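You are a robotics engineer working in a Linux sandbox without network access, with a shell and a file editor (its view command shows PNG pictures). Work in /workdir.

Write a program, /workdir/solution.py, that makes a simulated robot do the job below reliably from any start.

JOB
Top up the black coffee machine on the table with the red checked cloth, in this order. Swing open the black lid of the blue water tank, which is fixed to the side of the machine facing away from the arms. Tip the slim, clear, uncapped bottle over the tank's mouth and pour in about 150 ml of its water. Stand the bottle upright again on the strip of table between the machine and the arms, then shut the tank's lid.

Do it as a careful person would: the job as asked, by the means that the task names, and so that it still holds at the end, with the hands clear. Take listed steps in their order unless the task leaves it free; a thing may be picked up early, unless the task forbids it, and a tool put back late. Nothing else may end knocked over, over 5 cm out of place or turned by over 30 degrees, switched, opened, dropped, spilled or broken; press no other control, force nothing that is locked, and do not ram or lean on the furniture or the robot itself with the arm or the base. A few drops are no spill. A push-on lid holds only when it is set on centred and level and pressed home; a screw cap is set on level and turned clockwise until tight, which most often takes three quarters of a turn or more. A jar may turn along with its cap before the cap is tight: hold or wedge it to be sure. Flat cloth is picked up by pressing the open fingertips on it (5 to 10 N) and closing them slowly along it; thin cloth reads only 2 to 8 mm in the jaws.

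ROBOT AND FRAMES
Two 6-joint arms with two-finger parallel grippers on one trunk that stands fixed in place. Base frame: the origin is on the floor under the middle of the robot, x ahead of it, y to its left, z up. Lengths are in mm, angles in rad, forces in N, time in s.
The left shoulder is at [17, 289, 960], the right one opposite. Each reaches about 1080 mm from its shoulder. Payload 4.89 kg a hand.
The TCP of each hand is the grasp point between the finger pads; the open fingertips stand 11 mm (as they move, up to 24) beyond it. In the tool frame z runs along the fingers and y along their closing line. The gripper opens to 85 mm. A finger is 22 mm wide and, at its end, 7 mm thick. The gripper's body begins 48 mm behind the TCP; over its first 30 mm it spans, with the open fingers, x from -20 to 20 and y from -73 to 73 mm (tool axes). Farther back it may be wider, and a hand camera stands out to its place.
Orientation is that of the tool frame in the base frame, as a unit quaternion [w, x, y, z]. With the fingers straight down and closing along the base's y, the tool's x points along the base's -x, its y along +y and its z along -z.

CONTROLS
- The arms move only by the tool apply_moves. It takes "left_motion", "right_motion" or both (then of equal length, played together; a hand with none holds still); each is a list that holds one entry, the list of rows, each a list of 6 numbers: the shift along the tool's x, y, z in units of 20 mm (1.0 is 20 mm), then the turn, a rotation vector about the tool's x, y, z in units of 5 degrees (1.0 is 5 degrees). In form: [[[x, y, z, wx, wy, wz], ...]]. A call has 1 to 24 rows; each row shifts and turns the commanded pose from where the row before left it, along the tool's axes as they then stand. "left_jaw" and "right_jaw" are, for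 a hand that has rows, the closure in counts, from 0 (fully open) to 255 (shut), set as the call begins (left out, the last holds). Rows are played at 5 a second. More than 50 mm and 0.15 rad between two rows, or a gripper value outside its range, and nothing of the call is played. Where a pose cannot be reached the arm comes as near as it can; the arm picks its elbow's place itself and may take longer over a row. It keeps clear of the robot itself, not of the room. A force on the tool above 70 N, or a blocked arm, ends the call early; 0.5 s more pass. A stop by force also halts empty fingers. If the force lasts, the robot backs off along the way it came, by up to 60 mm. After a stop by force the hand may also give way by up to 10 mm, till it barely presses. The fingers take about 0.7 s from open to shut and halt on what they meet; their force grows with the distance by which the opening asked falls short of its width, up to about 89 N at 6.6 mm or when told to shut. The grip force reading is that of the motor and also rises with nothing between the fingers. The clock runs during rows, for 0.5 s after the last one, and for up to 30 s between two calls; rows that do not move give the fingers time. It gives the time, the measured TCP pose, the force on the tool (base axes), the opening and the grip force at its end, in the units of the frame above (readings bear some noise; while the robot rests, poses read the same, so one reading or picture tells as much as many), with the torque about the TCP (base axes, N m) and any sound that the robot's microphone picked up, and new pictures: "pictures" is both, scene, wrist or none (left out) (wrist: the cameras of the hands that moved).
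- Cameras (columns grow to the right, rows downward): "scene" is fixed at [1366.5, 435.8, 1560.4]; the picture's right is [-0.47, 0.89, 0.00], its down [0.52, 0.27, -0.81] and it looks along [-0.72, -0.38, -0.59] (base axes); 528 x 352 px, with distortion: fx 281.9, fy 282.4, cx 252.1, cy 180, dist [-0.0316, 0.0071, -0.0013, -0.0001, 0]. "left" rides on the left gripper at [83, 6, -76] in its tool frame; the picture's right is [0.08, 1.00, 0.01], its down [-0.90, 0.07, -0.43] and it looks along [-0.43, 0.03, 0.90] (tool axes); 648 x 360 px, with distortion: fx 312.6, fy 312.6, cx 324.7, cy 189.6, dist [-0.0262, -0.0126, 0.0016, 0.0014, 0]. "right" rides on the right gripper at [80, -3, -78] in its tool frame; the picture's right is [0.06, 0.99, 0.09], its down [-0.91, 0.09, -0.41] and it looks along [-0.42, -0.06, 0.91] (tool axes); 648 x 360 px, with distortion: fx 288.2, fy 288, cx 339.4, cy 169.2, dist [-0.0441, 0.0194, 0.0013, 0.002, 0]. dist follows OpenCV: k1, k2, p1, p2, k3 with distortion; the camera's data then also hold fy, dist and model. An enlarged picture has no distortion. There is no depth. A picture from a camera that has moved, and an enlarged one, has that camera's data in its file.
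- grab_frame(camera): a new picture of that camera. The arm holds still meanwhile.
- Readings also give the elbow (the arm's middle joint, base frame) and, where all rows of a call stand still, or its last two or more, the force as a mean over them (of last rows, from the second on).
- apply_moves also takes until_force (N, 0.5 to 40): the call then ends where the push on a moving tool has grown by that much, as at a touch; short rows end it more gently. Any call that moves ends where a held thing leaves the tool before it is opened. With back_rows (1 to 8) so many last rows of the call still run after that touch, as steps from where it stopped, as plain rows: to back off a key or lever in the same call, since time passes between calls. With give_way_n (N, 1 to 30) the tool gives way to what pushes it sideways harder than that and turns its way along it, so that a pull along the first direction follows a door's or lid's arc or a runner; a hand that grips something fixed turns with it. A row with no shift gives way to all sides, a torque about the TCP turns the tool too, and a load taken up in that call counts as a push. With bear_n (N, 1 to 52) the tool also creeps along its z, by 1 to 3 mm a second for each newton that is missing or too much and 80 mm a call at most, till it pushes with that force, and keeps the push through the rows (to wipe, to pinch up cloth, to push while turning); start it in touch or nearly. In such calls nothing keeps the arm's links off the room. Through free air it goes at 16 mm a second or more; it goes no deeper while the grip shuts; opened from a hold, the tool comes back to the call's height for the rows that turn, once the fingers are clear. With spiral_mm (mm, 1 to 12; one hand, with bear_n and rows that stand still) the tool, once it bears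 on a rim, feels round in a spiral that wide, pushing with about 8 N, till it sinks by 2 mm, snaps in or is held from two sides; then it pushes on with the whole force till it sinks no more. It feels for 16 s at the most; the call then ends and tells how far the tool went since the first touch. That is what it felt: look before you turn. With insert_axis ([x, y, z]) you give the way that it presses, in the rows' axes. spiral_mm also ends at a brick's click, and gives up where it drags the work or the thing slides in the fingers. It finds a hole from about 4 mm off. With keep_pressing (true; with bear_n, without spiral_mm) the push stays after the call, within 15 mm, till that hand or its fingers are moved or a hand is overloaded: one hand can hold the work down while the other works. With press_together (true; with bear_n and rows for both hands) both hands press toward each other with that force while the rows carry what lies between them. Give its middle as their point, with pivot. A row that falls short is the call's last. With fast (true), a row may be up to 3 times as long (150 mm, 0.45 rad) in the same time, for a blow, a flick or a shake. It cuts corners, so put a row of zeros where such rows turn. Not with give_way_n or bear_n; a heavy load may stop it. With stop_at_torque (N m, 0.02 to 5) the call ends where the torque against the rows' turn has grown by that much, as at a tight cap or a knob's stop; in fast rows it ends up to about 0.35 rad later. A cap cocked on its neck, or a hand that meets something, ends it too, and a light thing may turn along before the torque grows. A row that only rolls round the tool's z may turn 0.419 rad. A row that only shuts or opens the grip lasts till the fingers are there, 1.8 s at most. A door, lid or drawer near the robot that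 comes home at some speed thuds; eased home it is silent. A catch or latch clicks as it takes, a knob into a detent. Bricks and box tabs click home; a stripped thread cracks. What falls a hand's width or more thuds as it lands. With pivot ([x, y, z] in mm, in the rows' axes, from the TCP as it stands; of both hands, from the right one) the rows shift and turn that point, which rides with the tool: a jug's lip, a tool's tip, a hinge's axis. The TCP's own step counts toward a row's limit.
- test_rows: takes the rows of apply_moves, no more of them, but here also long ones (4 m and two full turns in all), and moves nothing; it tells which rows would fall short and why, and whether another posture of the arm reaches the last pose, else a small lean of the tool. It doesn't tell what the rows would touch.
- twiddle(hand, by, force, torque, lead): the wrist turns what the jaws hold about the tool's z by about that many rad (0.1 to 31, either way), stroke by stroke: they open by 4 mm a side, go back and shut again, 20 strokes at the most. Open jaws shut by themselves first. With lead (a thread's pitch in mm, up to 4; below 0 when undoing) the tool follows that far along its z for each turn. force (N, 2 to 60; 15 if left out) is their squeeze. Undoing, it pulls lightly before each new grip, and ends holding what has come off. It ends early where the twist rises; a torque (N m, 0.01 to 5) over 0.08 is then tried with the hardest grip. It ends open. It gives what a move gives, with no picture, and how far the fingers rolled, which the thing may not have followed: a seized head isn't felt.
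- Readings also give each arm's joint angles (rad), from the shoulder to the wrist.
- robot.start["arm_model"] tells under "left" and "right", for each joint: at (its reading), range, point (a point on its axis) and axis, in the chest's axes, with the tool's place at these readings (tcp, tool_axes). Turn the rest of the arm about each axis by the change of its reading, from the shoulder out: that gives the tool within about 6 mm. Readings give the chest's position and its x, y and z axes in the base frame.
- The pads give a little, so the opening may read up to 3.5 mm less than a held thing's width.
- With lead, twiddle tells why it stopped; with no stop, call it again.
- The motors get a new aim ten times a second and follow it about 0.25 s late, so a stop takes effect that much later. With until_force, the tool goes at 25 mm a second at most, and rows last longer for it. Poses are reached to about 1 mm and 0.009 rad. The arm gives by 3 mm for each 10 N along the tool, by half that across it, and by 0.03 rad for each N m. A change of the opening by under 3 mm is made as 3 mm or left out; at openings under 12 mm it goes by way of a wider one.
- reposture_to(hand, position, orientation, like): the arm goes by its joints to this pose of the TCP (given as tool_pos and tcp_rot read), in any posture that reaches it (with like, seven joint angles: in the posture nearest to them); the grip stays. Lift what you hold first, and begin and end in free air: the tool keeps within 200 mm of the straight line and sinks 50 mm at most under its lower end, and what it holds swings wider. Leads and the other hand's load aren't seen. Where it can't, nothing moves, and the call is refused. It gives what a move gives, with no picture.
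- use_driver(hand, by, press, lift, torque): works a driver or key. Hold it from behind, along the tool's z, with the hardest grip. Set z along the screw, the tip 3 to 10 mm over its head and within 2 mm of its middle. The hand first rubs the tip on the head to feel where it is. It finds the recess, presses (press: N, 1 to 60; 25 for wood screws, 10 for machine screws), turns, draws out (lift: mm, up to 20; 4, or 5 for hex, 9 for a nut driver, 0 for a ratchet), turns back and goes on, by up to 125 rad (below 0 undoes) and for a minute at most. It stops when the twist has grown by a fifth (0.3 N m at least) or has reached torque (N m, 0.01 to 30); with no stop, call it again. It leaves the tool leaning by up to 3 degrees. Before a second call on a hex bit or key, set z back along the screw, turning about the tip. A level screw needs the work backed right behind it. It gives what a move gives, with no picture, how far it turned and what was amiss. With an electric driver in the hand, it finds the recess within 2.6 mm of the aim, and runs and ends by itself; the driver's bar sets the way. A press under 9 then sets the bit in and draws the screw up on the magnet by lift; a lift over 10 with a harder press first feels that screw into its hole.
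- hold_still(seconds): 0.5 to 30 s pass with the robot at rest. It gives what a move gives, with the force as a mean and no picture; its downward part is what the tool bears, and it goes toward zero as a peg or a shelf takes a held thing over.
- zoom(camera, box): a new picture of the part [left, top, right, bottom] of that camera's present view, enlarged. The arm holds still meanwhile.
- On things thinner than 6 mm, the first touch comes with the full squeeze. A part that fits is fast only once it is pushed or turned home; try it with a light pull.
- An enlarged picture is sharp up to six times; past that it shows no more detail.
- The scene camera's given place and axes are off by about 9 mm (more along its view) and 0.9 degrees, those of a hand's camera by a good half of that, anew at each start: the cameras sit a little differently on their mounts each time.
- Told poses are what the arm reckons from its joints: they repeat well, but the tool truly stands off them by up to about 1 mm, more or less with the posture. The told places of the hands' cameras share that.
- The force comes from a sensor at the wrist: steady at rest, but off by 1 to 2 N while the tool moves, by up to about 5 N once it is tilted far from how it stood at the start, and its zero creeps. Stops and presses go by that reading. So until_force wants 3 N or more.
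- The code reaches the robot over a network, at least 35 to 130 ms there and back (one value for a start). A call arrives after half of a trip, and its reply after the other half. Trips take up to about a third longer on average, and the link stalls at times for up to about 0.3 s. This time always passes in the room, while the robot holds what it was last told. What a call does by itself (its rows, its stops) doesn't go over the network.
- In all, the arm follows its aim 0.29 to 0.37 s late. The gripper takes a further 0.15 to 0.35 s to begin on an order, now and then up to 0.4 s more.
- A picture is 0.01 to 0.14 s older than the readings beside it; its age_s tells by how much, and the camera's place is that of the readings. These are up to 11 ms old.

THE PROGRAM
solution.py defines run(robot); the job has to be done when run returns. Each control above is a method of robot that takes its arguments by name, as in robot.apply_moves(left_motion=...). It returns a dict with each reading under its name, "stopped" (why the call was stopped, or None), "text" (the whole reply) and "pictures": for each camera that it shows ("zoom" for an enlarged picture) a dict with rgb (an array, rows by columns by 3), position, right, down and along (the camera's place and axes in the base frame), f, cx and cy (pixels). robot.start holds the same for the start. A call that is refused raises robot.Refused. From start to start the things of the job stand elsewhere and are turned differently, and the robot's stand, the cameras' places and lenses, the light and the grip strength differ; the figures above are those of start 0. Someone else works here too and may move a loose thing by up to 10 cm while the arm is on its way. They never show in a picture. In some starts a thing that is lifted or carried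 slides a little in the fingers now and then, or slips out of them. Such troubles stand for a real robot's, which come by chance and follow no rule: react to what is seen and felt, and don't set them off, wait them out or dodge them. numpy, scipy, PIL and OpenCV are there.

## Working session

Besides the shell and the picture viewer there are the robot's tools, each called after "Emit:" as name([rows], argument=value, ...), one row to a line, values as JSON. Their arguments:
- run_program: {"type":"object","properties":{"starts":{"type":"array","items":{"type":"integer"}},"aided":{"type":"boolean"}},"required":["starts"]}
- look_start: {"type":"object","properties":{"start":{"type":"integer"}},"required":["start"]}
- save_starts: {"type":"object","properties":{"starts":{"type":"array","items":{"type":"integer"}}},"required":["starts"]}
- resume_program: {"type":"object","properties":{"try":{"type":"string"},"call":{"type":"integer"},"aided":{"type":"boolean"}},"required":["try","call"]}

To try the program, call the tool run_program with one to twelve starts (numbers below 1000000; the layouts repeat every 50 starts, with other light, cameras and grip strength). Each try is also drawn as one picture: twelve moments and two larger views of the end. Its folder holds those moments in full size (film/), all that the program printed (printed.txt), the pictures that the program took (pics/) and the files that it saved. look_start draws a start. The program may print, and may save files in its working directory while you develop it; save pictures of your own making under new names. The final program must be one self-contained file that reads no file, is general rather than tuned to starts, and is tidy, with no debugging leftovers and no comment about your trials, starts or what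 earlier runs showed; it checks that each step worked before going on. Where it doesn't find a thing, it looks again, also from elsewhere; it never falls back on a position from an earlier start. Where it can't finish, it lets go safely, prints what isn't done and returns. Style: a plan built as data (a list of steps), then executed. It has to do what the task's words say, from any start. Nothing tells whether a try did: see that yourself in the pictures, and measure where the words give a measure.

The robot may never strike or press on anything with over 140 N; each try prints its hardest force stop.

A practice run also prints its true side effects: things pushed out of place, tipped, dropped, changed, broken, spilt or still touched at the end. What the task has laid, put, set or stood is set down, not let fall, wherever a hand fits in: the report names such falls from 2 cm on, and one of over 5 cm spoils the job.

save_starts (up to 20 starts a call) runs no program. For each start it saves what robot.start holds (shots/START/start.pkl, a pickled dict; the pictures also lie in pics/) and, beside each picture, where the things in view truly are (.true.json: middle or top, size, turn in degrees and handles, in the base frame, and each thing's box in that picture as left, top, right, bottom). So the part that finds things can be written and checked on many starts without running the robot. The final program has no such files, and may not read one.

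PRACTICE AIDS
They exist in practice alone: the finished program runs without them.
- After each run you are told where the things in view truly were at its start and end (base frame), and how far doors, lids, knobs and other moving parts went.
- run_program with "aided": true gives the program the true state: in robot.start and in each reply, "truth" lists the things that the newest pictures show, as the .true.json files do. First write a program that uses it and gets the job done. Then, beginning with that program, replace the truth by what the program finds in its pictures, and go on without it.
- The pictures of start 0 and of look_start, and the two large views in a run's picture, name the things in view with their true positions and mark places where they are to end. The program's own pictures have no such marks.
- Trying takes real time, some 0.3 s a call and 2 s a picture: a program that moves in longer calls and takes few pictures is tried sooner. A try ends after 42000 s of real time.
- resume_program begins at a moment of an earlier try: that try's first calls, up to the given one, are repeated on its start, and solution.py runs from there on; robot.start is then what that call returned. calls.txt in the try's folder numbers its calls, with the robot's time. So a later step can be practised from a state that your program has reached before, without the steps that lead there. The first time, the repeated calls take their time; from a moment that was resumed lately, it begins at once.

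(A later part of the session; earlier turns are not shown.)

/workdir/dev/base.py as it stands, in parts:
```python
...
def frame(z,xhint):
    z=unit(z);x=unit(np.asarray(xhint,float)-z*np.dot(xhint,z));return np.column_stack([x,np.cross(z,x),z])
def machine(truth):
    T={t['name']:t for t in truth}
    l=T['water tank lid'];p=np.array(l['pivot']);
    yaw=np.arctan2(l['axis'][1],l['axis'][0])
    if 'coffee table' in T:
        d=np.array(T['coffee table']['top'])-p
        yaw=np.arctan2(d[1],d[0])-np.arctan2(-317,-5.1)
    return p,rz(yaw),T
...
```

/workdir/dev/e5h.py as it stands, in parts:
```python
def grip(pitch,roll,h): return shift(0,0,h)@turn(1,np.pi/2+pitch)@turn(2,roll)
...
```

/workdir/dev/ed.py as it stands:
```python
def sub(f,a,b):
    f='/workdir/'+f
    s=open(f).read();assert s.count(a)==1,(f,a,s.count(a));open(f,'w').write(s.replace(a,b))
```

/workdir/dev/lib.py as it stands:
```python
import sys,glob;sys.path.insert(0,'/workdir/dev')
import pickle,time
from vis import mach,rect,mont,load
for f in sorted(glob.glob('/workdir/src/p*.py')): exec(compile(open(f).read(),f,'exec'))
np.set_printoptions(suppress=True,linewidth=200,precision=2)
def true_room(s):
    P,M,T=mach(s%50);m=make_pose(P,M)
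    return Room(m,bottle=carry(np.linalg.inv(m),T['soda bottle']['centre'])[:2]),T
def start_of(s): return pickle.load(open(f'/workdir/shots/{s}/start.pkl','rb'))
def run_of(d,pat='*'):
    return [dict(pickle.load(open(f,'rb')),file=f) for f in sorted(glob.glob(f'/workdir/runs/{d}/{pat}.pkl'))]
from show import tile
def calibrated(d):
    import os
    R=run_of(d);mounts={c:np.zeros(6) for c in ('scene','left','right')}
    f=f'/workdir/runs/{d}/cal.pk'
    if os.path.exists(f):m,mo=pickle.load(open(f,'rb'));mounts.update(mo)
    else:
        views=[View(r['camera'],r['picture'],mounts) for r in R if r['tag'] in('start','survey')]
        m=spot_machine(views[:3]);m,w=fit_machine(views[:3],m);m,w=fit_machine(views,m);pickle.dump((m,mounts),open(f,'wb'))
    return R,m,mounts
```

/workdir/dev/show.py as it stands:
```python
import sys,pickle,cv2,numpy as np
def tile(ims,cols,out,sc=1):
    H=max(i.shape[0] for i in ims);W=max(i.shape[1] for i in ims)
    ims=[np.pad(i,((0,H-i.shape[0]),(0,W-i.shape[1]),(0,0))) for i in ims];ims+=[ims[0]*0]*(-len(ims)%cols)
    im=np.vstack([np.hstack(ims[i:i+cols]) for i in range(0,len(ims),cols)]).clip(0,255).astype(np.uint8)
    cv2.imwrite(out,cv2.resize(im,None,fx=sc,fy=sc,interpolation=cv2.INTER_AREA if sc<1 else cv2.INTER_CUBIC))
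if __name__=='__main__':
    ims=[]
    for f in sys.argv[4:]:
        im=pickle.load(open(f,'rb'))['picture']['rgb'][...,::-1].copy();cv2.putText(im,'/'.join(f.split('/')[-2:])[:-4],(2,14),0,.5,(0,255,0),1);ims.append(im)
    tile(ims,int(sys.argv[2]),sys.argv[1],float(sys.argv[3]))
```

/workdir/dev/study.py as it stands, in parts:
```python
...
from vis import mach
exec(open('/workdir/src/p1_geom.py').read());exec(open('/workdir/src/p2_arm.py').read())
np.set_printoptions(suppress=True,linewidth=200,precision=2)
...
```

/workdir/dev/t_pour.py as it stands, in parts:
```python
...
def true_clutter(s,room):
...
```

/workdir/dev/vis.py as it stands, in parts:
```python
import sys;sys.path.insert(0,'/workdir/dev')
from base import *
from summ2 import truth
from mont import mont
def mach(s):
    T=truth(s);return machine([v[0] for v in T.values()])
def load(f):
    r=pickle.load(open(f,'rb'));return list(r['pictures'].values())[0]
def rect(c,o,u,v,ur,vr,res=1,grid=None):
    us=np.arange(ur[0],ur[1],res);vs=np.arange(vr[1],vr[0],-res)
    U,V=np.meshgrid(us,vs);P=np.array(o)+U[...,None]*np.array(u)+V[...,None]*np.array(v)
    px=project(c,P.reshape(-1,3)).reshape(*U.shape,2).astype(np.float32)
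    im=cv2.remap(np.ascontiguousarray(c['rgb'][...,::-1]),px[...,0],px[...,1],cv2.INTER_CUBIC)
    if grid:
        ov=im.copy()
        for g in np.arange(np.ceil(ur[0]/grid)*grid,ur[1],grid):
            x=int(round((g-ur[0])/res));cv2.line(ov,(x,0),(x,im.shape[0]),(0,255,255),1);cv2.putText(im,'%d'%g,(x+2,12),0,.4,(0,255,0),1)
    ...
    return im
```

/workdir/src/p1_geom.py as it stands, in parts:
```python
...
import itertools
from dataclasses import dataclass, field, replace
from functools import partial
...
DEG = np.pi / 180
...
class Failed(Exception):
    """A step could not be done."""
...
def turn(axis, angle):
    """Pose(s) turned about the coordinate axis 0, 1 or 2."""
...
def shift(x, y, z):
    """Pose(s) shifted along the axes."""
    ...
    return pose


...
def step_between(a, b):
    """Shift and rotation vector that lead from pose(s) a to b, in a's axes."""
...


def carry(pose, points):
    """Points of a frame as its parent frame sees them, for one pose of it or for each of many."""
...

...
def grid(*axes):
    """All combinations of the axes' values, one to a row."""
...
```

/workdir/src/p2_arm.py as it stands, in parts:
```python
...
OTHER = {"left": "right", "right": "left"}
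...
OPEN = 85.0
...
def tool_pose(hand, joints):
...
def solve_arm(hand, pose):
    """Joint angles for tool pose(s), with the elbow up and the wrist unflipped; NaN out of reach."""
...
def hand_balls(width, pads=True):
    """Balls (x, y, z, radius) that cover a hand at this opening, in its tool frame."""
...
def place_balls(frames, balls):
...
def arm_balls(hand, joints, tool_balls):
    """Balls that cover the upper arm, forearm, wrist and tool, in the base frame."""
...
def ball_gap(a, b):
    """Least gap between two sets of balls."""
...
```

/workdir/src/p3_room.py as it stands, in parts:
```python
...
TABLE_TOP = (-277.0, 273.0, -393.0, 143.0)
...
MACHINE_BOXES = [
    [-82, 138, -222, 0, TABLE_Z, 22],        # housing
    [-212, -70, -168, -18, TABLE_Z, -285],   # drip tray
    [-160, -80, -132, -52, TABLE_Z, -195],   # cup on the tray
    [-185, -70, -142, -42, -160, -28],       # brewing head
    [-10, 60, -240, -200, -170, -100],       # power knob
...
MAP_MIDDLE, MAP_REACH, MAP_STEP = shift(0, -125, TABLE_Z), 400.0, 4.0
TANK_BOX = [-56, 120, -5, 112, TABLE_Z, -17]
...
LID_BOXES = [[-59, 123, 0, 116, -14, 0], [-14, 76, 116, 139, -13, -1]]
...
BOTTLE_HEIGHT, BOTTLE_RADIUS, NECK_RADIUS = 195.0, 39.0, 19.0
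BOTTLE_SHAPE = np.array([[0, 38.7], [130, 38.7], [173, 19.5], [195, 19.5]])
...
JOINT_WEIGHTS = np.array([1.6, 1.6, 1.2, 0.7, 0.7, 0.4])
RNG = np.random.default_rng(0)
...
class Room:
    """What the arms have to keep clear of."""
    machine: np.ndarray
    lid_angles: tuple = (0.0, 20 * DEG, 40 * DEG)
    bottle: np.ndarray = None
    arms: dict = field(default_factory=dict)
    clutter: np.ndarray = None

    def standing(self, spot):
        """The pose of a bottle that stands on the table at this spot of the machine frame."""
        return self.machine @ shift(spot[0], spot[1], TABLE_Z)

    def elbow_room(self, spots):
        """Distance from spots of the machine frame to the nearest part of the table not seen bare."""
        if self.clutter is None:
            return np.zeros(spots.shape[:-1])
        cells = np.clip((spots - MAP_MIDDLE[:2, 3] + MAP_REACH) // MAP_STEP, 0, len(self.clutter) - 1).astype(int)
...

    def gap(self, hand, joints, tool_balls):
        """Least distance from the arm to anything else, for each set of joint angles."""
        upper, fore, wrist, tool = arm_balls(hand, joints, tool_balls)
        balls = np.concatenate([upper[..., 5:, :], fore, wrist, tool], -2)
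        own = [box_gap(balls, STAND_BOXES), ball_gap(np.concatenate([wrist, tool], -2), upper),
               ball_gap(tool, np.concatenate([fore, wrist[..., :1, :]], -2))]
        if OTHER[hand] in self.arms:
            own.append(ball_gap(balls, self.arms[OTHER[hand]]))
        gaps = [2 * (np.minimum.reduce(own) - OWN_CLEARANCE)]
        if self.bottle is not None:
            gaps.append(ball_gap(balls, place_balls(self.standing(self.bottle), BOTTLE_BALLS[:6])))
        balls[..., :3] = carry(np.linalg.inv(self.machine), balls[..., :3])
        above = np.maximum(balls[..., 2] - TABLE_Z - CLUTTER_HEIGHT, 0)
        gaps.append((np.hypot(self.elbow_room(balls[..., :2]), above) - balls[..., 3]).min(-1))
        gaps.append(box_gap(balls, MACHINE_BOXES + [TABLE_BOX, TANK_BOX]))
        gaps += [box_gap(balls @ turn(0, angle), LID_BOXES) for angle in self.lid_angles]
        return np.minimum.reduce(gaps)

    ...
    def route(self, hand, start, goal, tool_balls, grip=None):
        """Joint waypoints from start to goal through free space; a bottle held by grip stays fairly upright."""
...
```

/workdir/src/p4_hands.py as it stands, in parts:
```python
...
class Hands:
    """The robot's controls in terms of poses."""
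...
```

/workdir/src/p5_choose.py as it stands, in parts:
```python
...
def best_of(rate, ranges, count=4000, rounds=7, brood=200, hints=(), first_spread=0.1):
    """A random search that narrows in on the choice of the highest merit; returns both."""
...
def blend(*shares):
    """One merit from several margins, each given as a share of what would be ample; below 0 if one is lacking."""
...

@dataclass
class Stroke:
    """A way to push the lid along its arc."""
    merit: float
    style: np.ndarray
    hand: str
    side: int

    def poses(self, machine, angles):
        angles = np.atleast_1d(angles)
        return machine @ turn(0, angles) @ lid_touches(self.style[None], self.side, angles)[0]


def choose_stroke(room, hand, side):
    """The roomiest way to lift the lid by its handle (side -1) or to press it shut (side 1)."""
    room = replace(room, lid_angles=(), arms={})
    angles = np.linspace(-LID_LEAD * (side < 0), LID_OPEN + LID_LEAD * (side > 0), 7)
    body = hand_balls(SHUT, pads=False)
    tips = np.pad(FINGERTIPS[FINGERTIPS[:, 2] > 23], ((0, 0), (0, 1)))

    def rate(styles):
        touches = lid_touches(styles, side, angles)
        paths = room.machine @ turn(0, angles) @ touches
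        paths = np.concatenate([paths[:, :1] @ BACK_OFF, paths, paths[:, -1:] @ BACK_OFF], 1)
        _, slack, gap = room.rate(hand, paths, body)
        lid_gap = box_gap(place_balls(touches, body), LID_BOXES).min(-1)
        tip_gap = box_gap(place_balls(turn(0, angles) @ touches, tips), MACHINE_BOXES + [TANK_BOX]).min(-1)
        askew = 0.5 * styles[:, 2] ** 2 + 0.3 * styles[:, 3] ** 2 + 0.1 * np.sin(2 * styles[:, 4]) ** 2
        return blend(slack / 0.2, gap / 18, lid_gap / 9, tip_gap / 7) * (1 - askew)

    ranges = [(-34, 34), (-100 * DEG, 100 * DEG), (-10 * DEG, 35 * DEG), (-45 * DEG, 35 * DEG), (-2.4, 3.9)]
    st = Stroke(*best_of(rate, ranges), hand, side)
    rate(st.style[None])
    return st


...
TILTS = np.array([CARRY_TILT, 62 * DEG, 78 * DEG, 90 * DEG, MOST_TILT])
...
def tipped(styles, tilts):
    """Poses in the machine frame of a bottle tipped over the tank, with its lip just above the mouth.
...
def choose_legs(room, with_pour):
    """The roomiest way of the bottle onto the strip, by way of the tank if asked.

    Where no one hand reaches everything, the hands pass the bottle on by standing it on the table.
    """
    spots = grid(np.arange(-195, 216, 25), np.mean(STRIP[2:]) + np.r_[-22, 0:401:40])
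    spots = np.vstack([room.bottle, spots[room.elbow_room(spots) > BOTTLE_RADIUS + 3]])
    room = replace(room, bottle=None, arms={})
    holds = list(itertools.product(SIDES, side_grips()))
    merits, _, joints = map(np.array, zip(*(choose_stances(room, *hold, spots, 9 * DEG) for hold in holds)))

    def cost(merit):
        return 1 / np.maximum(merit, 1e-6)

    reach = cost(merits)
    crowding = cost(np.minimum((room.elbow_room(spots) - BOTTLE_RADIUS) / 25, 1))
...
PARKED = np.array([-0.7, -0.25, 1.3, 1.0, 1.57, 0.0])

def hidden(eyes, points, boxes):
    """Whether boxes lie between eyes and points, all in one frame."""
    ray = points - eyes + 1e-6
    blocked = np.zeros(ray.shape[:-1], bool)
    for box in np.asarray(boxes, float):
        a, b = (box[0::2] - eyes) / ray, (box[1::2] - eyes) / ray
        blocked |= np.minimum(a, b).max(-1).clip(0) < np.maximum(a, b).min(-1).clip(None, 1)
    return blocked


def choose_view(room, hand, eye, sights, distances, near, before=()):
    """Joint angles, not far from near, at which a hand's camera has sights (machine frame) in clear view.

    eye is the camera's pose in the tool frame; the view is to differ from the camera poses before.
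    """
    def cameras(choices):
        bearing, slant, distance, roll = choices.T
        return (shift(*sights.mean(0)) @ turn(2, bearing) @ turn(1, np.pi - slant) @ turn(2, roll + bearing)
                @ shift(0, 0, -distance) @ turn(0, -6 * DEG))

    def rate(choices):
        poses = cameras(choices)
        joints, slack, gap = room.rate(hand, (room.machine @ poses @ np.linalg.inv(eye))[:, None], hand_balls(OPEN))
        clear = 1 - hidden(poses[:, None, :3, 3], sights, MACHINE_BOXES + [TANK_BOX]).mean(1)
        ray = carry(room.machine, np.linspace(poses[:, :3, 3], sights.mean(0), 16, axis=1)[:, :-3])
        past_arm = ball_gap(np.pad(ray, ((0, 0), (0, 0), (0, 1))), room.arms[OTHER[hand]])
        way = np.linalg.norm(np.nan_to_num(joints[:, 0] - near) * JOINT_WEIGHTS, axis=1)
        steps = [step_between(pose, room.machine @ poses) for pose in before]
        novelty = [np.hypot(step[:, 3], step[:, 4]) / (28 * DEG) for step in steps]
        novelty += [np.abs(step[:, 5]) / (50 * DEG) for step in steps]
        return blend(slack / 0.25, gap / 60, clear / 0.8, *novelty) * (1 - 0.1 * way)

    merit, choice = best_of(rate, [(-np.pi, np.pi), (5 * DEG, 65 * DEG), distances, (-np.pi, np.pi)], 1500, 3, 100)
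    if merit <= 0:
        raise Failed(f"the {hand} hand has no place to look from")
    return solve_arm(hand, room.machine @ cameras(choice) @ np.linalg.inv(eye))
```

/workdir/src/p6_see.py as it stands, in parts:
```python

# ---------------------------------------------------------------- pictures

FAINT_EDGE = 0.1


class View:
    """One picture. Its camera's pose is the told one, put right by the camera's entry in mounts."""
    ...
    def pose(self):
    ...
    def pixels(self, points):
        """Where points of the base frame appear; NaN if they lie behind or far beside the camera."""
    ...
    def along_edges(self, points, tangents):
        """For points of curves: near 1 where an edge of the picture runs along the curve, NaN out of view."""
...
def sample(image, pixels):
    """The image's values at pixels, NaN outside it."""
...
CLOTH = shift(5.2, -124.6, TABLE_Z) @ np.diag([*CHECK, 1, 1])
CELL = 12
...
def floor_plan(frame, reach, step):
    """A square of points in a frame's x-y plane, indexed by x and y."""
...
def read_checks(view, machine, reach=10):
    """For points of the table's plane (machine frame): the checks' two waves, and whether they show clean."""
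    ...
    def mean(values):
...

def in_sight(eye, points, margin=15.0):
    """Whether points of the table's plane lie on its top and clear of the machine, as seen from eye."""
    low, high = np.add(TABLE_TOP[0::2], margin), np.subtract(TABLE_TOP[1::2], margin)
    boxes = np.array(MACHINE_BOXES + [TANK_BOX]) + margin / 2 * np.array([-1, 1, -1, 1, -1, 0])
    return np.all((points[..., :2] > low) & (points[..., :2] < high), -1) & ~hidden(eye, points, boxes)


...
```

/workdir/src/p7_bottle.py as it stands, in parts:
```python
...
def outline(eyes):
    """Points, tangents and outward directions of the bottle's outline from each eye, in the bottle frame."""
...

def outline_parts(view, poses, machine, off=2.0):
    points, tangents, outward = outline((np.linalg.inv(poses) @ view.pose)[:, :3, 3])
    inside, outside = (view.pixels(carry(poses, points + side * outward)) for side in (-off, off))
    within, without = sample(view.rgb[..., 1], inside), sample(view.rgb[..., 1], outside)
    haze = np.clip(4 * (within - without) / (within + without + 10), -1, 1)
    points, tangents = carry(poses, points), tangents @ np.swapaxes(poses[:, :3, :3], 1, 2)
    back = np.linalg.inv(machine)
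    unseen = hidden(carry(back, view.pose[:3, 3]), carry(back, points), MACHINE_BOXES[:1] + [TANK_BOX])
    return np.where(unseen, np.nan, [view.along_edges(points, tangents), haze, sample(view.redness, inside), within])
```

```bash
cd /workdir/dev && python3 - <<'E'
from ed import sub
sub('src/p1_geom.py','from dataclasses import dataclass, field, replace','from dataclasses import dataclass, replace')
sub('src/p3_room.py','''    arms: dict = field(default_factory=dict)
    clutter: np.ndarray = None
''','''    clutter: np.ndarray = None
    other_arm: tuple = ()
''')
sub('src/p3_room.py','''    """What the arms have to keep clear of."""''','''    """What an arm has to keep clear of; other_arm holds that arm's balls as it stands, then as it will."""''')
sub('src/p3_room.py','''        if OTHER[hand] in self.arms:
            own.append(ball_gap(balls, self.arms[OTHER[hand]]))
''','''        own += [ball_gap(balls, other) for other in self.other_arm]
''')
sub('src/p3_room.py','''    def gap(self, hand''','''    def hides(self, eyes, points):
        """Whether the machine or the other arm lies between eyes and points of the machine frame."""
        blocked = hidden(eyes, points, MACHINE_BOXES + [TANK_BOX])
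        for lid in turn(0, -np.array(self.lid_angles)):
            blocked |= hidden(carry(lid, eyes), carry(lid, points), LID_BOXES)
        ray = eyes - points
        for *centre, radius in place_balls(np.linalg.inv(self.machine), self.other_arm[0]):
            if radius > 12:
                share = np.clip(((centre - points) * ray).sum(-1) / (ray * ray).sum(-1), 0, 1)
                blocked |= np.linalg.norm(points + share[..., None] * ray - centre, axis=-1) < radius
        return blocked

    def gap(self, hand''')
s=open('../src/p5_choose.py').read()
i=s.index('def hidden(');j=s.index('def choose_view')
hid=s[i:j].rstrip()+'\n'
s=s[:i]+'''def choose_view(room, hand, eye, sights, slants, distances, near, before):
    """Joint angles, not far from near, at which a hand's camera has sights (machine frame) in clear view.

    eye is the camera's pose in the tool frame; the view is to differ from the views before.
    """
    def cameras(choices):
        bearing, slant, distance, roll = choices.T
        return (shift(*sights.mean(0)) @ turn(2, bearing) @ turn(1, np.pi - slant * DEG) @ turn(2, roll + bearing)
                @ shift(0, 0, -distance) @ turn(0, -6 * DEG))

    def rate(choices):
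        poses = cameras(choices)
        joints, slack, gap = room.rate(hand, (room.machine @ poses @ np.linalg.inv(eye))[:, None], hand_balls(OPEN))
        clear = 1 - room.hides(poses[:, None, :3, 3], sights).mean(1)
        way = np.linalg.norm(np.nan_to_num(joints[:, 0] - near) * JOINT_WEIGHTS, axis=1)
        steps = [step_between(view.pose, room.machine @ poses) for view in before]
        novelty = [np.hypot(step[:, 3], step[:, 4]) / (28 * DEG) for step in steps]
        novelty += [np.abs(step[:, 5]) / (50 * DEG) for step in steps]
        return blend(slack / 0.25, gap / 60, *novelty) * (0.02 + clear ** 2) * (1 - 0.06 * way)

    merit, choice = best_of(rate, [(-np.pi, np.pi), slants, distances, (-np.pi, np.pi)], 1900, 3, 100)
    if merit <= 0:
        raise Failed(f"the {hand} hand has no place to look from")
    return solve_arm(hand, room.machine @ cameras(choice) @ np.linalg.inv(eye))
'''
s=s.replace('replace(room, lid_angles=(), arms={})','replace(room, lid_angles=())').replace('replace(room, bottle=None, arms={})','replace(room, bottle=None)')
open('../src/p5_choose.py','w').write(s)
open('../src/p2_arm.py','a').write('\n\n'+hid)
E
cat > t_watch.py <<'E'
from t_pour import *
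import os
name=lambda g:'%d/%d%s'%(g[2,3],round(np.arcsin(-g[2,2])/DEG),'u' if g[2,0]>0 else 'd')
out={}
for s in map(int,sys.argv[1:]):
    room,T=true_room(s);room.lid_angles=(80*DEG,);room.clutter=true_clutter(s,room);t=time.time();st=start_of(s)
    legs=choose_legs(room,True);l=[l for l in legs if l.tipping is not None][0];room.bottle=None
    q=solve_arm(l.hand,room.machine@tipped(l.tipping,TILTS)@l.grip)
    r=replace(room,other_arm=np.concatenate(arm_balls(l.hand,q,hand_balls(OPEN)),-2));w=OTHER[l.hand]
    class Rb:start=st
    eye=np.linalg.inv(Hands(Rb).pose(w))@View(w,st['pictures'][w],{}).told
    B=tipped(l.tipping,TILTS)[0];sights=carry(B,grid([-25,25],[-25,25],[10,50,100,180]))
    try:
        j=choose_view(r,w,eye,sights,(50,80),(300,750),PARKED,[]);e=(np.linalg.inv(room.machine)@tool_pose(w,j)@eye)[:3,3];d=e-sights.mean(0);D=np.linalg.norm(d)
        o='clear %.2f dist %.0f slant %.0f axis %.0f gap %.0f'%(1-r.hides(e,sights).mean(),D,np.arccos(d[2]/D)/DEG,np.arccos(d@B[:3,2]/D)/DEG,r.gap(w,j,hand_balls(OPEN)))
        o+=' way %d'%len(replace(r,other_arm=r.other_arm[:1]).route(w,PARKED,j,hand_balls(OPEN)))
    except Failed as e:o=str(e)
    print(s,l.hand,name(l.grip),(l.tipping/[DEG,1,DEG,1]).round(),o,flush=True)
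E
(python3 t_watch.py $(seq 0 2 29) > /tmp/w0.txt 2>&1 &  OMP_NUM_THREADS=1 python3 t_watch.py $(seq 1 2 29) > /tmp/w1.txt 2>&1; wait); sort -n /tmp/w0.txt /tmp/w1.txt
```

```text
0 right 75/19u [-93.  -0.  54.   0.] clear 1.00 dist 320 slant 60 axis 104 gap 166 way 2
1 right 105/25d [-67.  -1. -43.   0.] clear 1.00 dist 543 slant 50 axis 5 gap 154 way 2
2 right 75/13u [-89.  -1.  55.   0.] clear 1.00 dist 327 slant 64 axis 109 gap 169 way 2
3 right 105/19d [-86.  -3.  68.   0.] clear 1.00 dist 300 slant 50 axis 95 gap 116 way 2
4 left 75/19u [-75.  -8.  91.   0.] clear 1.00 dist 577 slant 57 axis 20 gap 101 way 2
5 left 75/19u [-84.   9.  76.   1.] clear 1.00 dist 505 slant 56 axis 28 gap 117 way 2
6 right 105/25d [-89.  -0. -76.  14.] clear 1.00 dist 736 slant 71 axis 50 gap 173 way 2
7 left 75/19u [-77.   1.  85.   8.] clear 1.00 dist 651 slant 58 axis 21 gap 109 way 2
8 left 75/19u [-84.   0.  76.   2.] clear 1.00 dist 572 slant 58 axis 32 gap 126 way 2
9 right 105/19d [-89.   1.  65.   1.] clear 1.00 dist 357 slant 50 axis 95 gap 137 way 2
10 left 75/13u [-81.  -6.  64.   0.] clear 1.00 dist 655 slant 63 axis 34 gap 123 way 2
11 left 75/19u [-81.  -3.  86.   0.] clear 1.00 dist 632 slant 66 axis 34 gap 132 way 2
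12 left 75/19u [-81.  -0.  81.   1.] clear 1.00 dist 683 slant 64 axis 30 gap 107 way 2
13 right 105/19d [-62.   0. -57.   0.] clear 1.00 dist 609 slant 50 axis 5 gap 165 way 2
14 left 105/25d [-105.   -0.   91.    0.] clear 1.00 dist 583 slant 52 axis 9 gap 167 way 2
15 left 75/19u [-78.   5.  85.   5.] clear 1.00 dist 618 slant 61 axis 28 gap 128 way 2
16 left 75/13u [-77.  -3.  79.   0.] clear 1.00 dist 589 slant 63 axis 25 gap 113 way 2
17 right 105/25d [-83.   3. -64.   1.] clear 1.00 dist 750 slant 79 axis 58 gap 166 way 2
18 left 75/13u [-71.   4.  90.   1.] clear 1.00 dist 608 slant 63 axis 29 gap 163 way 2
19 left 105/25u [-113.    1.   84.    0.] clear 1.00 dist 568 slant 74 axis 50 gap 160 way 2
20 left 105/19d [-99.   1.  83.   1.] clear 1.00 dist 625 slant 51 axis 9 gap 163 way 2
21 left 75/19u [-81.  10.  78.   2.] clear 1.00 dist 624 slant 60 axis 28 gap 103 way 2
22 left 75/19u [-81.   0.  80.   4.] clear 1.00 dist 549 slant 53 axis 24 gap 127 way 2
23 left 75/19u [-80.  -1.  75.  12.] clear 1.00 dist 581 slant 58 axis 26 gap 112 way 2
24 right 75/19u [-98.  -1.  53.   0.] clear 1.00 dist 300 slant 55 axis 99 gap 161 way 2
25 right 105/25d [-63.  -1. -93.   0.] clear 1.00 dist 666 slant 50 axis 37 gap 167 way 2
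26 left 75/19u [-76.   1.  82.   3.] clear 1.00 dist 589 slant 69 axis 39 gap 108 way 2
27 right 105/19d [-90.   1.  67.   1.] clear 1.00 dist 304 slant 55 axis 100 gap 163 way 2
28 left 105/19d [-104.    2.   96.    0.] clear 1.00 dist 701 slant 50 axis 9 gap 180 way 2
29 left 105/25d [-94.   7.  74.   6.] clear 1.00 dist 660 slant 62 axis 34 gap 107 way 2
```

```bash
cd /workdir/dev && python3 - <<'E'
from ed import sub
sub('src/p5_choose.py','''def choose_view(room, hand, eye, sights, slants, distances, near, before):
    """Joint angles, not far from near, at which a hand's camera has sights (machine frame) in clear view.

    eye is the camera's pose in the tool frame; the view is to differ from the views before.
    """''','''@dataclass
class Subject:
    """Something to look at: its middle's pose and its points in the machine frame, and where to see it from."""
    middle: np.ndarray
    points: np.ndarray
    slants: tuple
    distances: tuple


def bottle_subject(pose, slants, distances):
    points = carry(pose, grid([-25, 25], [-25, 25], [10, 50, 100, 180]))
    return Subject(pose @ shift(0, 0, BOTTLE_HEIGHT / 2), points, slants, distances)


def choose_view(room, hand, eye, subject, near, before):
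    """Joint angles, not far from near, at which a hand's camera has the subject in clear view.

    eye is the camera's pose in the tool frame; the view is to differ from the views before.
    """''')
sub('src/p5_choose.py','shift(*sights.mean(0)) @ turn(2, bearing) @ turn(1, np.pi - slant * DEG)','subject.middle @ turn(2, bearing) @ turn(1, np.pi - slant)')
sub('src/p5_choose.py',':3, 3], sights).mean(1)',':3, 3], subject.points).mean(1)')
sub('src/p5_choose.py','slants, distances, (-np.pi, np.pi)], 1900','subject.slants, subject.distances, (-np.pi, np.pi)], 1900')
sub('dev/t_watch.py','sights,(50,80),(300,750),','bottle_subject(B,(62*DEG,105*DEG),(320,720)),')
E
export OMP_NUM_THREADS=1 OPENBLAS_NUM_THREADS=1; (python3 t_watch.py $(seq 0 2 29) > /tmp/w0.txt 2>&1 &  python3 t_watch.py $(seq 1 2 29) > /tmp/w1.txt 2>&1; wait); sort -n /tmp/w0.txt /tmp/w1.txt
```

```text
0 right 75/19u [-93.  -0.  54.   0.] clear 1.00 dist 329 slant 50 axis 92 gap 176 way 2
1 right 105/25d [-67.  -1. -43.   0.] clear 0.88 dist 508 slant 84 axis 61 gap 113 way 2
2 right 75/13u [-88.  -0.  53.   0.] clear 1.00 dist 329 slant 37 axis 82 gap 172 way 2
3 right 105/19d [-113.   -0.   85.    0.] clear 1.00 dist 330 slant 44 axis 84 gap 169 way 2
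4 left 75/19u [-78.  -6.  83.   0.] clear 1.00 dist 434 slant 80 axis 61 gap 177 way 2
5 left 75/19u [-79.   0.  81.   0.] clear 1.00 dist 450 slant 76 axis 61 gap 174 way 2
6 right 105/25d [-92.   2. -68.   4.] clear 1.00 dist 700 slant 84 axis 61 gap 179 way 2
7 left 75/19u [-81.  -5.  86.  12.] clear 1.00 dist 572 slant 84 axis 61 gap 180 way 2
8 left 105/25d [-89.  -4.  65.   6.] clear 1.00 dist 486 slant 74 axis 61 gap 178 way 2
9 right 75/13u [-86.   0.  38.   0.] clear 1.00 dist 321 slant 42 axis 84 gap 133 way 2
10 left 75/19u [-85.  -1.  68.   0.] clear 1.00 dist 618 slant 80 axis 61 gap 176 way 2
11 left 75/19u [-83.  -1.  87.   0.] clear 1.00 dist 594 slant 80 axis 61 gap 177 way 2
12 left 75/19u [-80.  -0.  82.   6.] clear 1.00 dist 608 slant 91 axis 66 gap 153 way 2
13 right 105/19d [-56.   1. -95.   0.] clear 1.00 dist 414 slant 75 axis 67 gap 82 way 2
14 left 105/19d [-111.   -0.  100.    0.] clear 0.94 dist 506 slant 114 axis 84 gap 69 way 3
15 left 75/19u [-80.   4.  82.   6.] clear 1.00 dist 519 slant 82 axis 61 gap 178 way 2
16 left 75/19u [-86.  -0.  78.   0.] clear 1.00 dist 476 slant 78 axis 61 gap 179 way 2
17 right 105/25d [-82.   5. -55.   0.] clear 1.00 dist 639 slant 80 axis 61 gap 180 way 2
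18 left 75/13u [-72.  -6.  94.  13.] clear 1.00 dist 582 slant 86 axis 61 gap 180 way 2
19 left 105/25d [-92.  -2.  65.   0.] clear 1.00 dist 408 slant 85 axis 60 gap 87 way 2
20 left 105/19d [-98.   0.  91.   0.] clear 0.94 dist 686 slant 116 axis 86 gap 80 way 3
21 left 75/13u [-73.  10.  88.   3.] clear 1.00 dist 386 slant 80 axis 60 gap 156 way 2
22 left 75/19u [-79.   1.  92.   5.] clear 1.00 dist 441 slant 77 axis 61 gap 178 way 2
23 left 75/13u [-79.  16.  63.   0.] clear 1.00 dist 481 slant 78 axis 61 gap 175 way 2
24 right 75/19u [-96.   0.  54.   0.] clear 1.00 dist 336 slant 57 axis 102 gap 177 way 2
25 right 105/25d [-58.  -0. -93.   0.] clear 1.00 dist 471 slant 72 axis 63 gap 113 way 2
26 left 75/19u [-80.   0.  74.   0.] clear 1.00 dist 557 slant 80 axis 61 gap 176 way 2
27 right 105/19d [-83.   3.  63.   0.] clear 1.00 dist 372 slant 49 axis 93 gap 167 way 2
28 left 105/19d [-104.    0.   94.    1.] clear 0.94 dist 546 slant 115 axis 87 gap 60 way 3
29 left 105/25d [-94.   0.  74.   6.] clear 1.00 dist 562 slant 80 axis 61 gap 177 way 2
```

```bash
cd /workdir && python3 - <<'E'
s=open('src/p7_bottle.py').read()
s=s[:s.index('def outline_parts')]+'''def outline_match(view, poses, machine):
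    """How well a bottle at each of the poses fits a view: its outline has edges, and its haze pales what is behind."""
    points, tangents, outward = outline((np.linalg.inv(poses) @ view.pose)[:, :3, 3])
    inside, outside = (view.pixels(carry(poses, points + side * outward)) for side in (-2.0, 2.0))
    within, without = sample(view.green, inside), sample(view.green, outside)
    haze = np.clip(4 * (within - without) / (within + without + 10), -1, 1)
    vivid = np.clip((sample(view.redness, inside) - 0.22) / 0.12, 0, 1) + np.clip((45 - within) / 25, 0, 1)
    points, tangents = carry(poses, points), tangents @ np.swapaxes(poses[:, :3, :3], 1, 2)
    match = view.along_edges(points, tangents) - CHANCE_EDGES + 0.7 * haze - vivid
    back = np.linalg.inv(machine)
    match[hidden(carry(back, view.pose[:3, 3]), carry(back, points), MACHINE_BOXES[:1])] = 0
    return np.nan_to_num(match).mean(1)


def spot_bottle(room, views, around, reach):
    """How surely, and at which spot within reach of another, the views show the bottle standing."""
    def rate(spots):
        return np.mean([outline_match(view, room.standing(spots.T), room.machine) for view in views], 0)

    return best_of(rate, np.add.outer(around, [-reach, reach]), int(100 + reach ** 2 / 5), 5, 200, [around], 2 / reach)


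def see_grip(room, views, tool, grip):
    """How surely, and by which grip near the given one, the views show the bottle held by a tool at this pose."""
    def grips(slides):
        x, y, z, pitch, yaw = slides.T
        return shift(*grip[:3, 3]) @ turn(1, pitch) @ turn(0, yaw) @ shift(x, y, z) @ shift(*-grip[:3, 3]) @ grip

    def rate(slides):
        poses = tool @ np.linalg.inv(grips(slides))
        match = np.mean([outline_match(view, poses, room.machine) for view in views], 0)
        return match - 0.03 * np.linalg.norm(slides / reach, axis=1)

    reach = np.array([20, 2, 25, 14 * DEG, 1 * DEG])
    merit, slide = best_of(rate, np.c_[-reach, reach], 6000, 10, 300, [np.zeros(5)], 0.08)
    return merit, grips(slide)


BORE = BOTTLE_SHAPE + [[2.5, -2.5], [0, -2.5], [0, -2.5], [0, -2.5]]
SLICES = np.arange(BORE[0, 0] + 0.25, BOTTLE_HEIGHT, 0.5)


def water_volume(tilt, levels):
    """What a bottle at this tilt holds up to levels above the middle of its foot."""
    radii = np.interp(SLICES, *BORE.T)
    share = np.clip(np.subtract.outer(levels, SLICES * np.cos(tilt)) / (radii * max(np.sin(tilt), 0.01)), -1, 1)
    return (np.arccos(-share) + share * np.sqrt(1 - share ** 2)) @ radii ** 2 * 0.5 / 1000


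def inner_wall():
    """Points evenly strewn over the bottle's inner wall and floor, and the normals there."""
    count = 150000
    heights, floor = RNG.uniform(BORE[0, 0] - BORE[0, 1] / 2, BORE[2, 0], count), BORE[0, 0]
    outward = turn(2, RNG.uniform(0, 2 * np.pi, count))[:, :3, 0]
    radii = np.interp(heights, *BORE.T) * np.sqrt(1 - np.maximum(floor - heights, 0) * 2 / BORE[0, 1])
    slopes = np.interp(heights + 0.5, *BORE.T) - np.interp(heights - 0.5, *BORE.T)
    normals = np.where((heights < floor)[:, None], Z, outward - slopes[:, None] * Z)
    return outward * radii[:, None] + np.maximum(heights, floor)[:, None] * Z, normals


VOLUMES = np.arange(4.0, 420.0)


def water_match(view, pose):
    """For each of the VOLUMES, how well the line where so much water meets the wall fits the view."""
    points, normals = inner_wall()
    points, tangents = carry(pose, points), np.cross(normals @ pose[:3, :3].T, Z)
    match = view.along_edges(points.reshape(500, -1, 3), tangents.reshape(500, -1, 3)).ravel()
    levels = np.arange(-40, 140, 0.25)
    bins = np.searchsorted(levels + 0.125, points[:, 2] - pose[2, 3])
    weights = np.linalg.norm(tangents, axis=1)
    total, length = (ndimage.gaussian_filter1d(np.bincount(bins, values, len(levels))[:len(levels)], 1.5)
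                     for values in (np.nan_to_num(match - CHANCE_EDGES) * weights, weights))
    return np.interp(VOLUMES, water_volume(np.arccos(min(pose[2, 2], 1)), levels), total / (length + 30))
'''
open('src/p7_bottle.py','w').write(s)
import sys;sys.path.insert(0,'dev')
from ed import sub
sub('src/p6_see.py','FAINT_EDGE = 0.1\n','FAINT_EDGE, CHANCE_EDGES = 0.1, 0.1\n')
sub('src/p6_see.py','        tone = ','        self.green = self.rgb[..., 1].copy()\n        tone = ')
open('src/p6_see.py','a').write('''

def map_clutter(views, machine, bottle):
    """For each cell of the table's map, the distance to the nearest part of the top not seen bare."""
    cells = floor_plan(MAP_MIDDLE, MAP_REACH, MAP_STEP)
    bare = np.any([read_checks(view, machine)[2] for view in views], 0)
    bare = ndimage.maximum_filter(bare, CELL - 1).astype(np.float32)
    bare = sample(bare, carry(np.linalg.inv(CLOTH), cells)[..., 1::-1] * CELL + (len(bare) - 1) / 2) > 0.5
    bare |= np.linalg.norm(cells[..., :2] - bottle, axis=-1) < BOTTLE_RADIUS + 15
    return ndimage.distance_transform_edt(~ndimage.binary_opening(on_table(cells, 10) & ~bare, iterations=1)) * MAP_STEP
''')
sub('src/p6_see.py','''def in_sight(eye, points, margin=15.0):
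    """Whether points of the table's plane lie on its top and clear of the machine, as seen from eye."""
    low, high = np.add(TABLE_TOP[0::2], margin), np.subtract(TABLE_TOP[1::2], margin)
''','''def on_table(points, margin):
    low, high = np.add(TABLE_TOP[0::2], margin), np.subtract(TABLE_TOP[1::2], margin)
    return np.all((points[..., :2] > low) & (points[..., :2] < high), -1)


def in_sight(eye, points, margin=15.0):
    """Whether points of the table's plane lie on its top and clear of the machine, as seen from eye."""
''')
sub('src/p6_see.py','return np.all((points[..., :2] > low) & (points[..., :2] < high), -1) & ~hidden','return on_table(points, margin) & ~hidden')
E
cat > dev/t_wat.py <<'E'
from lib import *
ims=[]
def peaks(sc):
    k=sc.argmax();return '%3.0f %.2f/%.2f'%(VOLUMES[k],sc[k],sc[np.abs(VOLUMES-VOLUMES[k])>20].max())
for d in ['015_start7','015_start9']:
    R,m,mounts=calibrated(d);room=Room(m);acc=[]
    V=[View(r['camera'],r['picture'],mounts) for r in R if r['tag'] in('start','survey')]
    t=time.time();me,b=spot_bottle(room,V,MAP_MIDDLE[:2,3],250);print(me,b-true_room(int(d.split('start')[1]))[0].bottle,time.time()-t)
    c=map_clutter(V,m,b);ims.append(np.dstack([c*3,c*3,(c==0)*255]))
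    for r in R:
        v=View(r['camera'],r['picture'],mounts)
        if r['tag'] in('survey','far','near','at'):
            print(r['file'][-22:],peaks(water_match(v,room.standing(b if r['file'][-17:-14]<'03' else carry(np.linalg.inv(m),r['truth']['soda bottle']['centre'])))))
        if r['tag']=='level':
            class Rb:start=r['reading']
            acc.append(water_match(v,Hands(Rb).pose(r['camera'])@np.linalg.inv(r['grip'])))
            if len(acc)==3:print([peaks(a) for a in acc],peaks(np.mean(acc,0)));acc=[]
tile(ims,2,'/workdir/pics/a.png',3)
E
cd dev; python3 t_wat.py
```

```text
0.35534081426600794 [2.29 0.59] 10.632384777069092
t7/003_survey_left.pkl 418 0.22/0.21
t7/004_survey_left.pkl 105 0.25/0.24
t7/005_survey_left.pkl 357 0.20/0.18
t7/006_survey_left.pkl  14 0.22/0.20
7/007_survey_right.pkl 268 0.20/0.17
7/008_survey_right.pkl  23 0.17/0.15
7/009_survey_right.pkl 267 0.23/0.22
7/010_survey_right.pkl 393 0.35/0.35
tart7/013_far_left.pkl  49 0.24/0.20
art7/014_near_left.pkl   8 0.16/0.13
art7/015_near_left.pkl  97 0.21/0.18
start7/016_at_left.pkl 272 0.29/0.22
['275 0.25/0.19', '271 0.18/0.12', '255 0.20/0.11'] 270 0.19/0.15
['241 0.22/0.17', '229 0.18/0.11', '227 0.23/0.07'] 227 0.20/0.09
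['181 0.25/0.21', '175 0.16/0.09', '159 0.18/0.07'] 173 0.16/0.11
['137 0.20/0.17', '141 0.18/0.08', '130 0.17/0.05'] 137 0.16/0.11
['111 0.19/0.14', '105 0.20/0.07', '100 0.14/0.06'] 105 0.15/0.07
art7/034_near_left.pkl  28 0.20/0.16
0.5009659561430188 [1.73 0.65] 10.120976448059082
t9/003_survey_left.pkl  10 0.20/0.18
t9/004_survey_left.pkl 253 0.06/0.06
t9/005_survey_left.pkl  12 0.18/0.13
t9/006_survey_left.pkl 202 0.17/0.15
9/007_survey_right.pkl  44 0.24/0.20
9/008_survey_right.pkl  15 0.21/0.17
9/009_survey_right.pkl  16 0.26/0.23
9/010_survey_right.pkl  28 0.23/0.18
art9/013_far_right.pkl 212 0.26/0.20
rt9/014_near_right.pkl 211 0.35/0.05
rt9/015_near_right.pkl 213 0.45/0.03
tart9/016_at_right.pkl 211 0.48/0.08
['209 0.19/0.08', '210 0.17/0.06', '213 0.18/0.08'] 209 0.18/0.05
['195 0.19/0.05', '200 0.18/0.06', '201 0.20/0.11'] 197 0.17/0.05
['150 0.13/0.06', '153 0.24/0.09', '151 0.25/0.08'] 152 0.20/0.07
['118 0.20/0.06', '114 0.22/0.06', '113 0.23/0.09'] 114 0.21/0.06
[' 81 0.18/0.06', ' 79 0.17/0.07', ' 80 0.20/0.09']  80 0.18/0.06
rt9/034_near_right.pkl 333 0.23/0.15
```

View /workdir/pics/a.png

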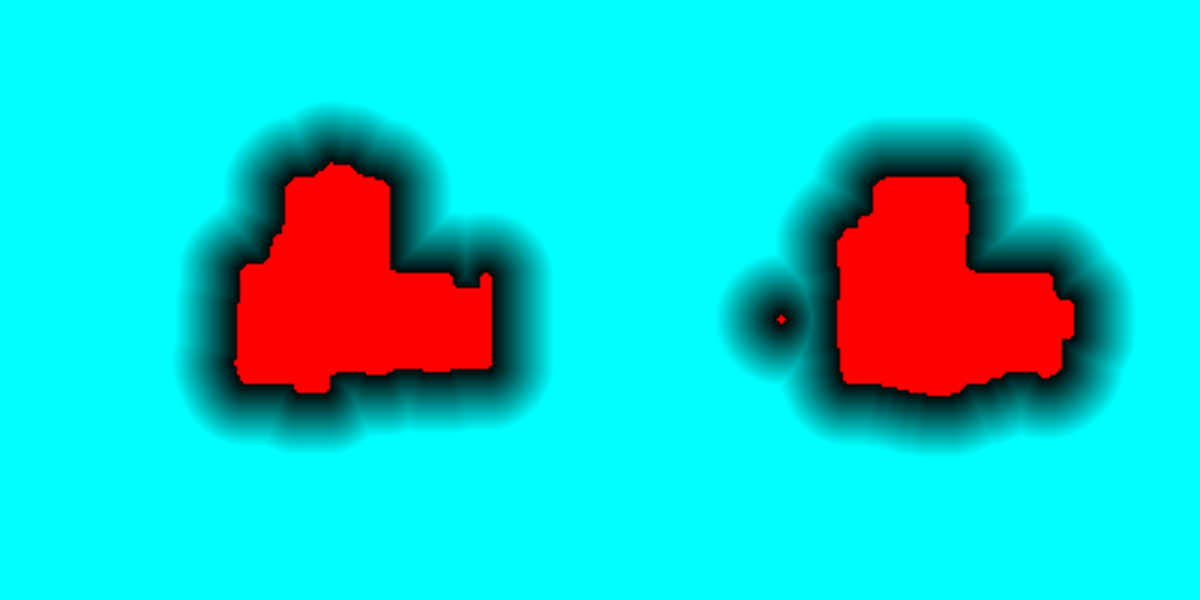

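```bash
cd /workdir/dev && cat > t_clut.py <<'E'
from lib import *
ims=[]
for d in sys.argv[1:]:
    R,m,mounts=calibrated(d);room=Room(m)
    V=[View(r['camera'],r['picture'],mounts) for r in R if r['tag'] in('start','survey')]
    C=[read_checks(v,m) for v in V];pts=C[0][0]
    n=np.sum([c[2] for c in C],0);ims.append(np.dstack([n*25,n*25,(n==0)*255]))
    k=int(np.argmax([c[2].sum() for c in C[1:]]))+1
    ims.append(np.nan_to_num(sample(V[k].rgb,V[k].pixels(carry(m,pts))))[...,::-1])
    ph=2*np.pi*carry(np.linalg.inv(CLOTH),pts)[...,:2];pat=np.clip(2*np.cos(ph),-1,1)
    A=np.dstack([pat,pat.prod(-1),np.ones(pat.shape[:2])]);E=[]
    for v,c in zip(V,C):
        rgb=sample(v.rgb,v.pixels(carry(m,pts)));L=np.log(rgb+25);w=np.linalg.lstsq(A[c[2]],L[c[2]],rcond=None)[0];e=L-A@w
        e=np.hypot(e.mean(-1)*.3,e.std(-1)*2);E.append(np.nan_to_num(e,nan=1))
    ims.append(np.dstack([E[k]*600]*3))
    e=np.min([ndimage.uniform_filter(e**2,5)**.5+~in_sight(carry(np.linalg.inv(m),v.pose[:3,3]),pts,0) for e,v in zip(E,V)],0);ims.append(np.dstack([e*1200]*3))
tile(ims,4,'/workdir/pics/a.png',2)
E
python3 t_clut.py 015_start7 015_start9
```

```text
(no output)
```

View /workdir/pics/a.png

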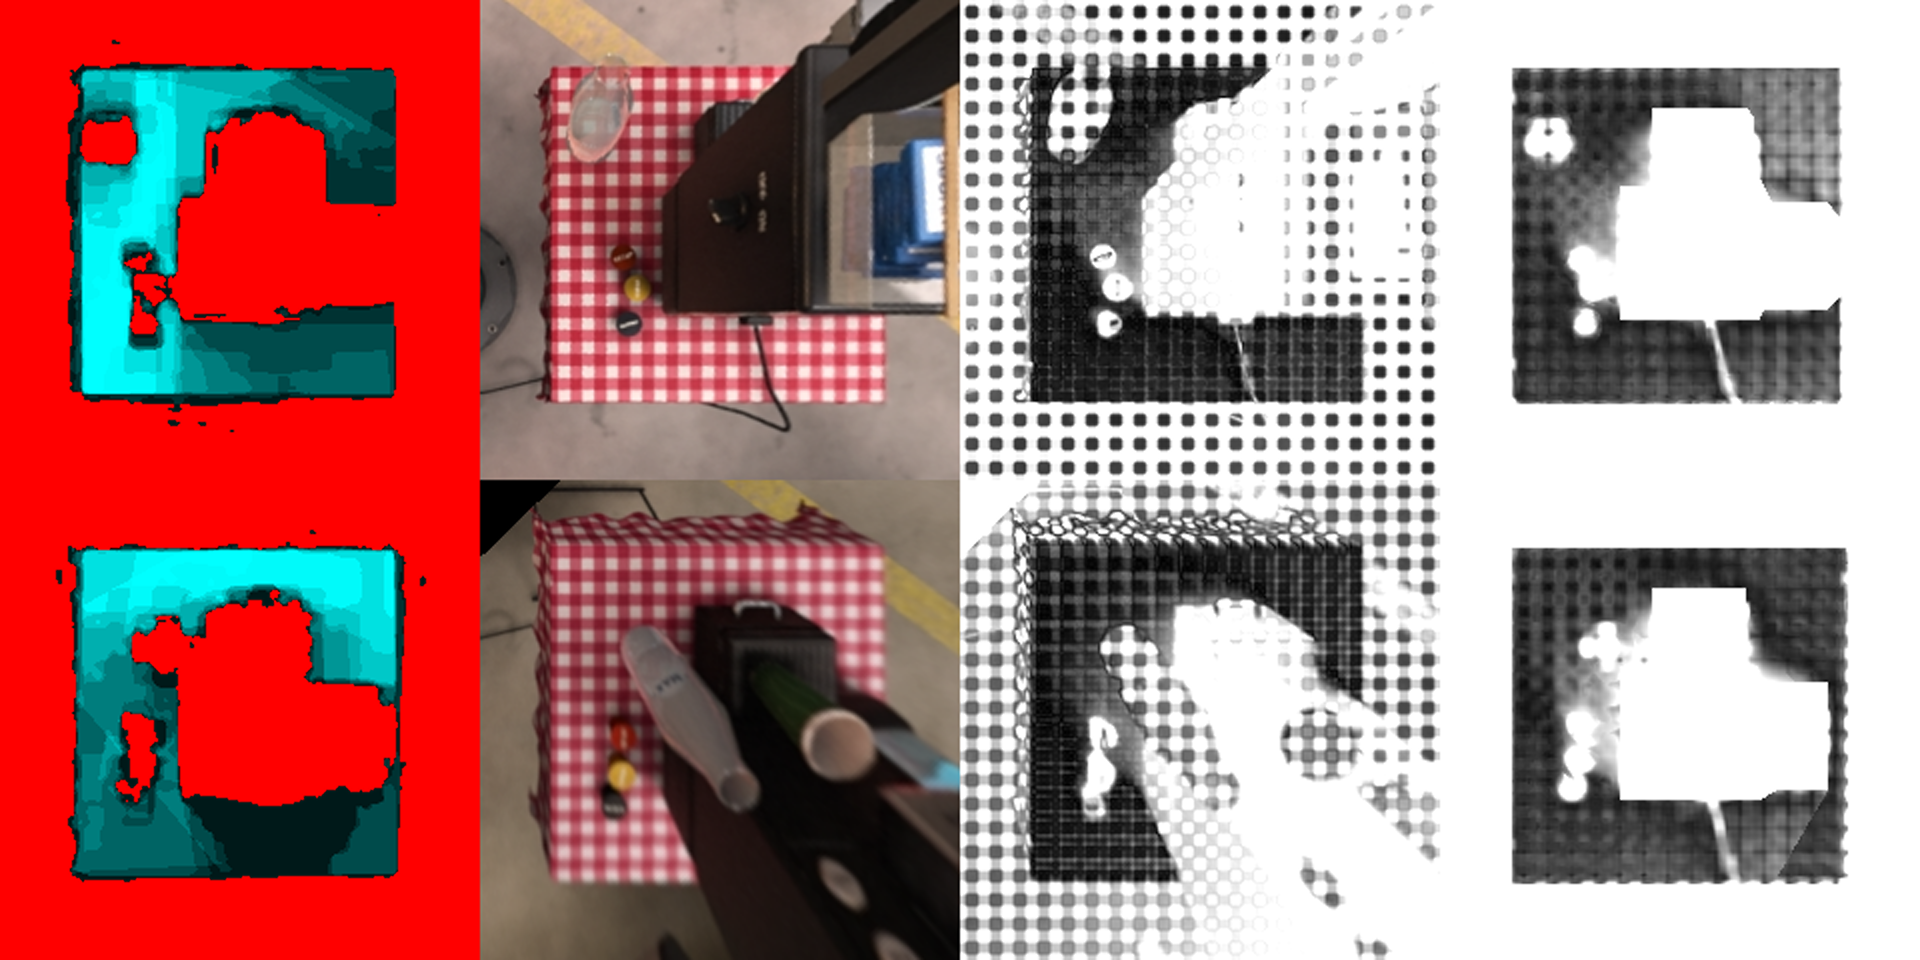

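```bash
cd /workdir && python3 - <<'E'
s=open('src/p6_see.py').read()
s=s[:s.index('def map_clutter')]+'''def map_clutter(views, machine, bottle):
    """For each cell of the table's map, the distance to the nearest part of the top not seen bare."""
    cells = floor_plan(MAP_MIDDLE, MAP_REACH, MAP_STEP)
    pattern = -np.clip(2 * np.cos(2 * np.pi * carry(np.linalg.inv(CLOTH), cells)[..., :2]), -1, 1).sum(-1)
    mean = partial(ndimage.gaussian_filter, sigma=1.7)

    def spread(a, b):
        return mean(a * b) - mean(a) * mean(b)

    bare = ~on_table(cells, 20) | (np.linalg.norm(cells[..., :2] - bottle, axis=-1) < BOTTLE_RADIUS + 15)
    for view in views:
        tone = np.log(sample(view.rgb.sum(-1), view.pixels(carry(machine, cells))) + 40).astype(float)
        bare |= spread(tone, pattern) > 0.9 * np.sqrt(spread(pattern, pattern) * (spread(tone, tone) + 1e-3))
    return ndimage.distance_transform_edt(bare) * MAP_STEP
'''
open('src/p6_see.py','w').write(s)
E
cd dev; cat > t_clut.py <<'E'
from lib import *
ims=[]
for d in sys.argv[1:]:
    R,m,mounts=calibrated(d);room=Room(m)
    R=[r for r in R if r['tag'] in('start','survey')];V=[View(r['camera'],r['picture'],mounts) for r in R]
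    b=carry(np.linalg.inv(m),R[-1]['truth']['soda bottle']['centre'])[:2]
    c=map_clutter(V,m,b);pts=floor_plan(MAP_MIDDLE,MAP_REACH,MAP_STEP)
    im=np.nan_to_num(np.nanmedian([np.where(in_sight(carry(np.linalg.inv(m),v.pose[:3,3]),pts,0)[...,None],sample(v.rgb,v.pixels(carry(m,pts))),np.nan) for v in V],0))[...,::-1].copy()
    im[c==0,1]=200;ims.append(im[25:175,25:175])
tile(ims,min(4,len(ims)),'/workdir/pics/a.png',3)
E
python3 t_clut.py 015_start7 015_start9 2>/dev/null
```

```text
(no output)
```

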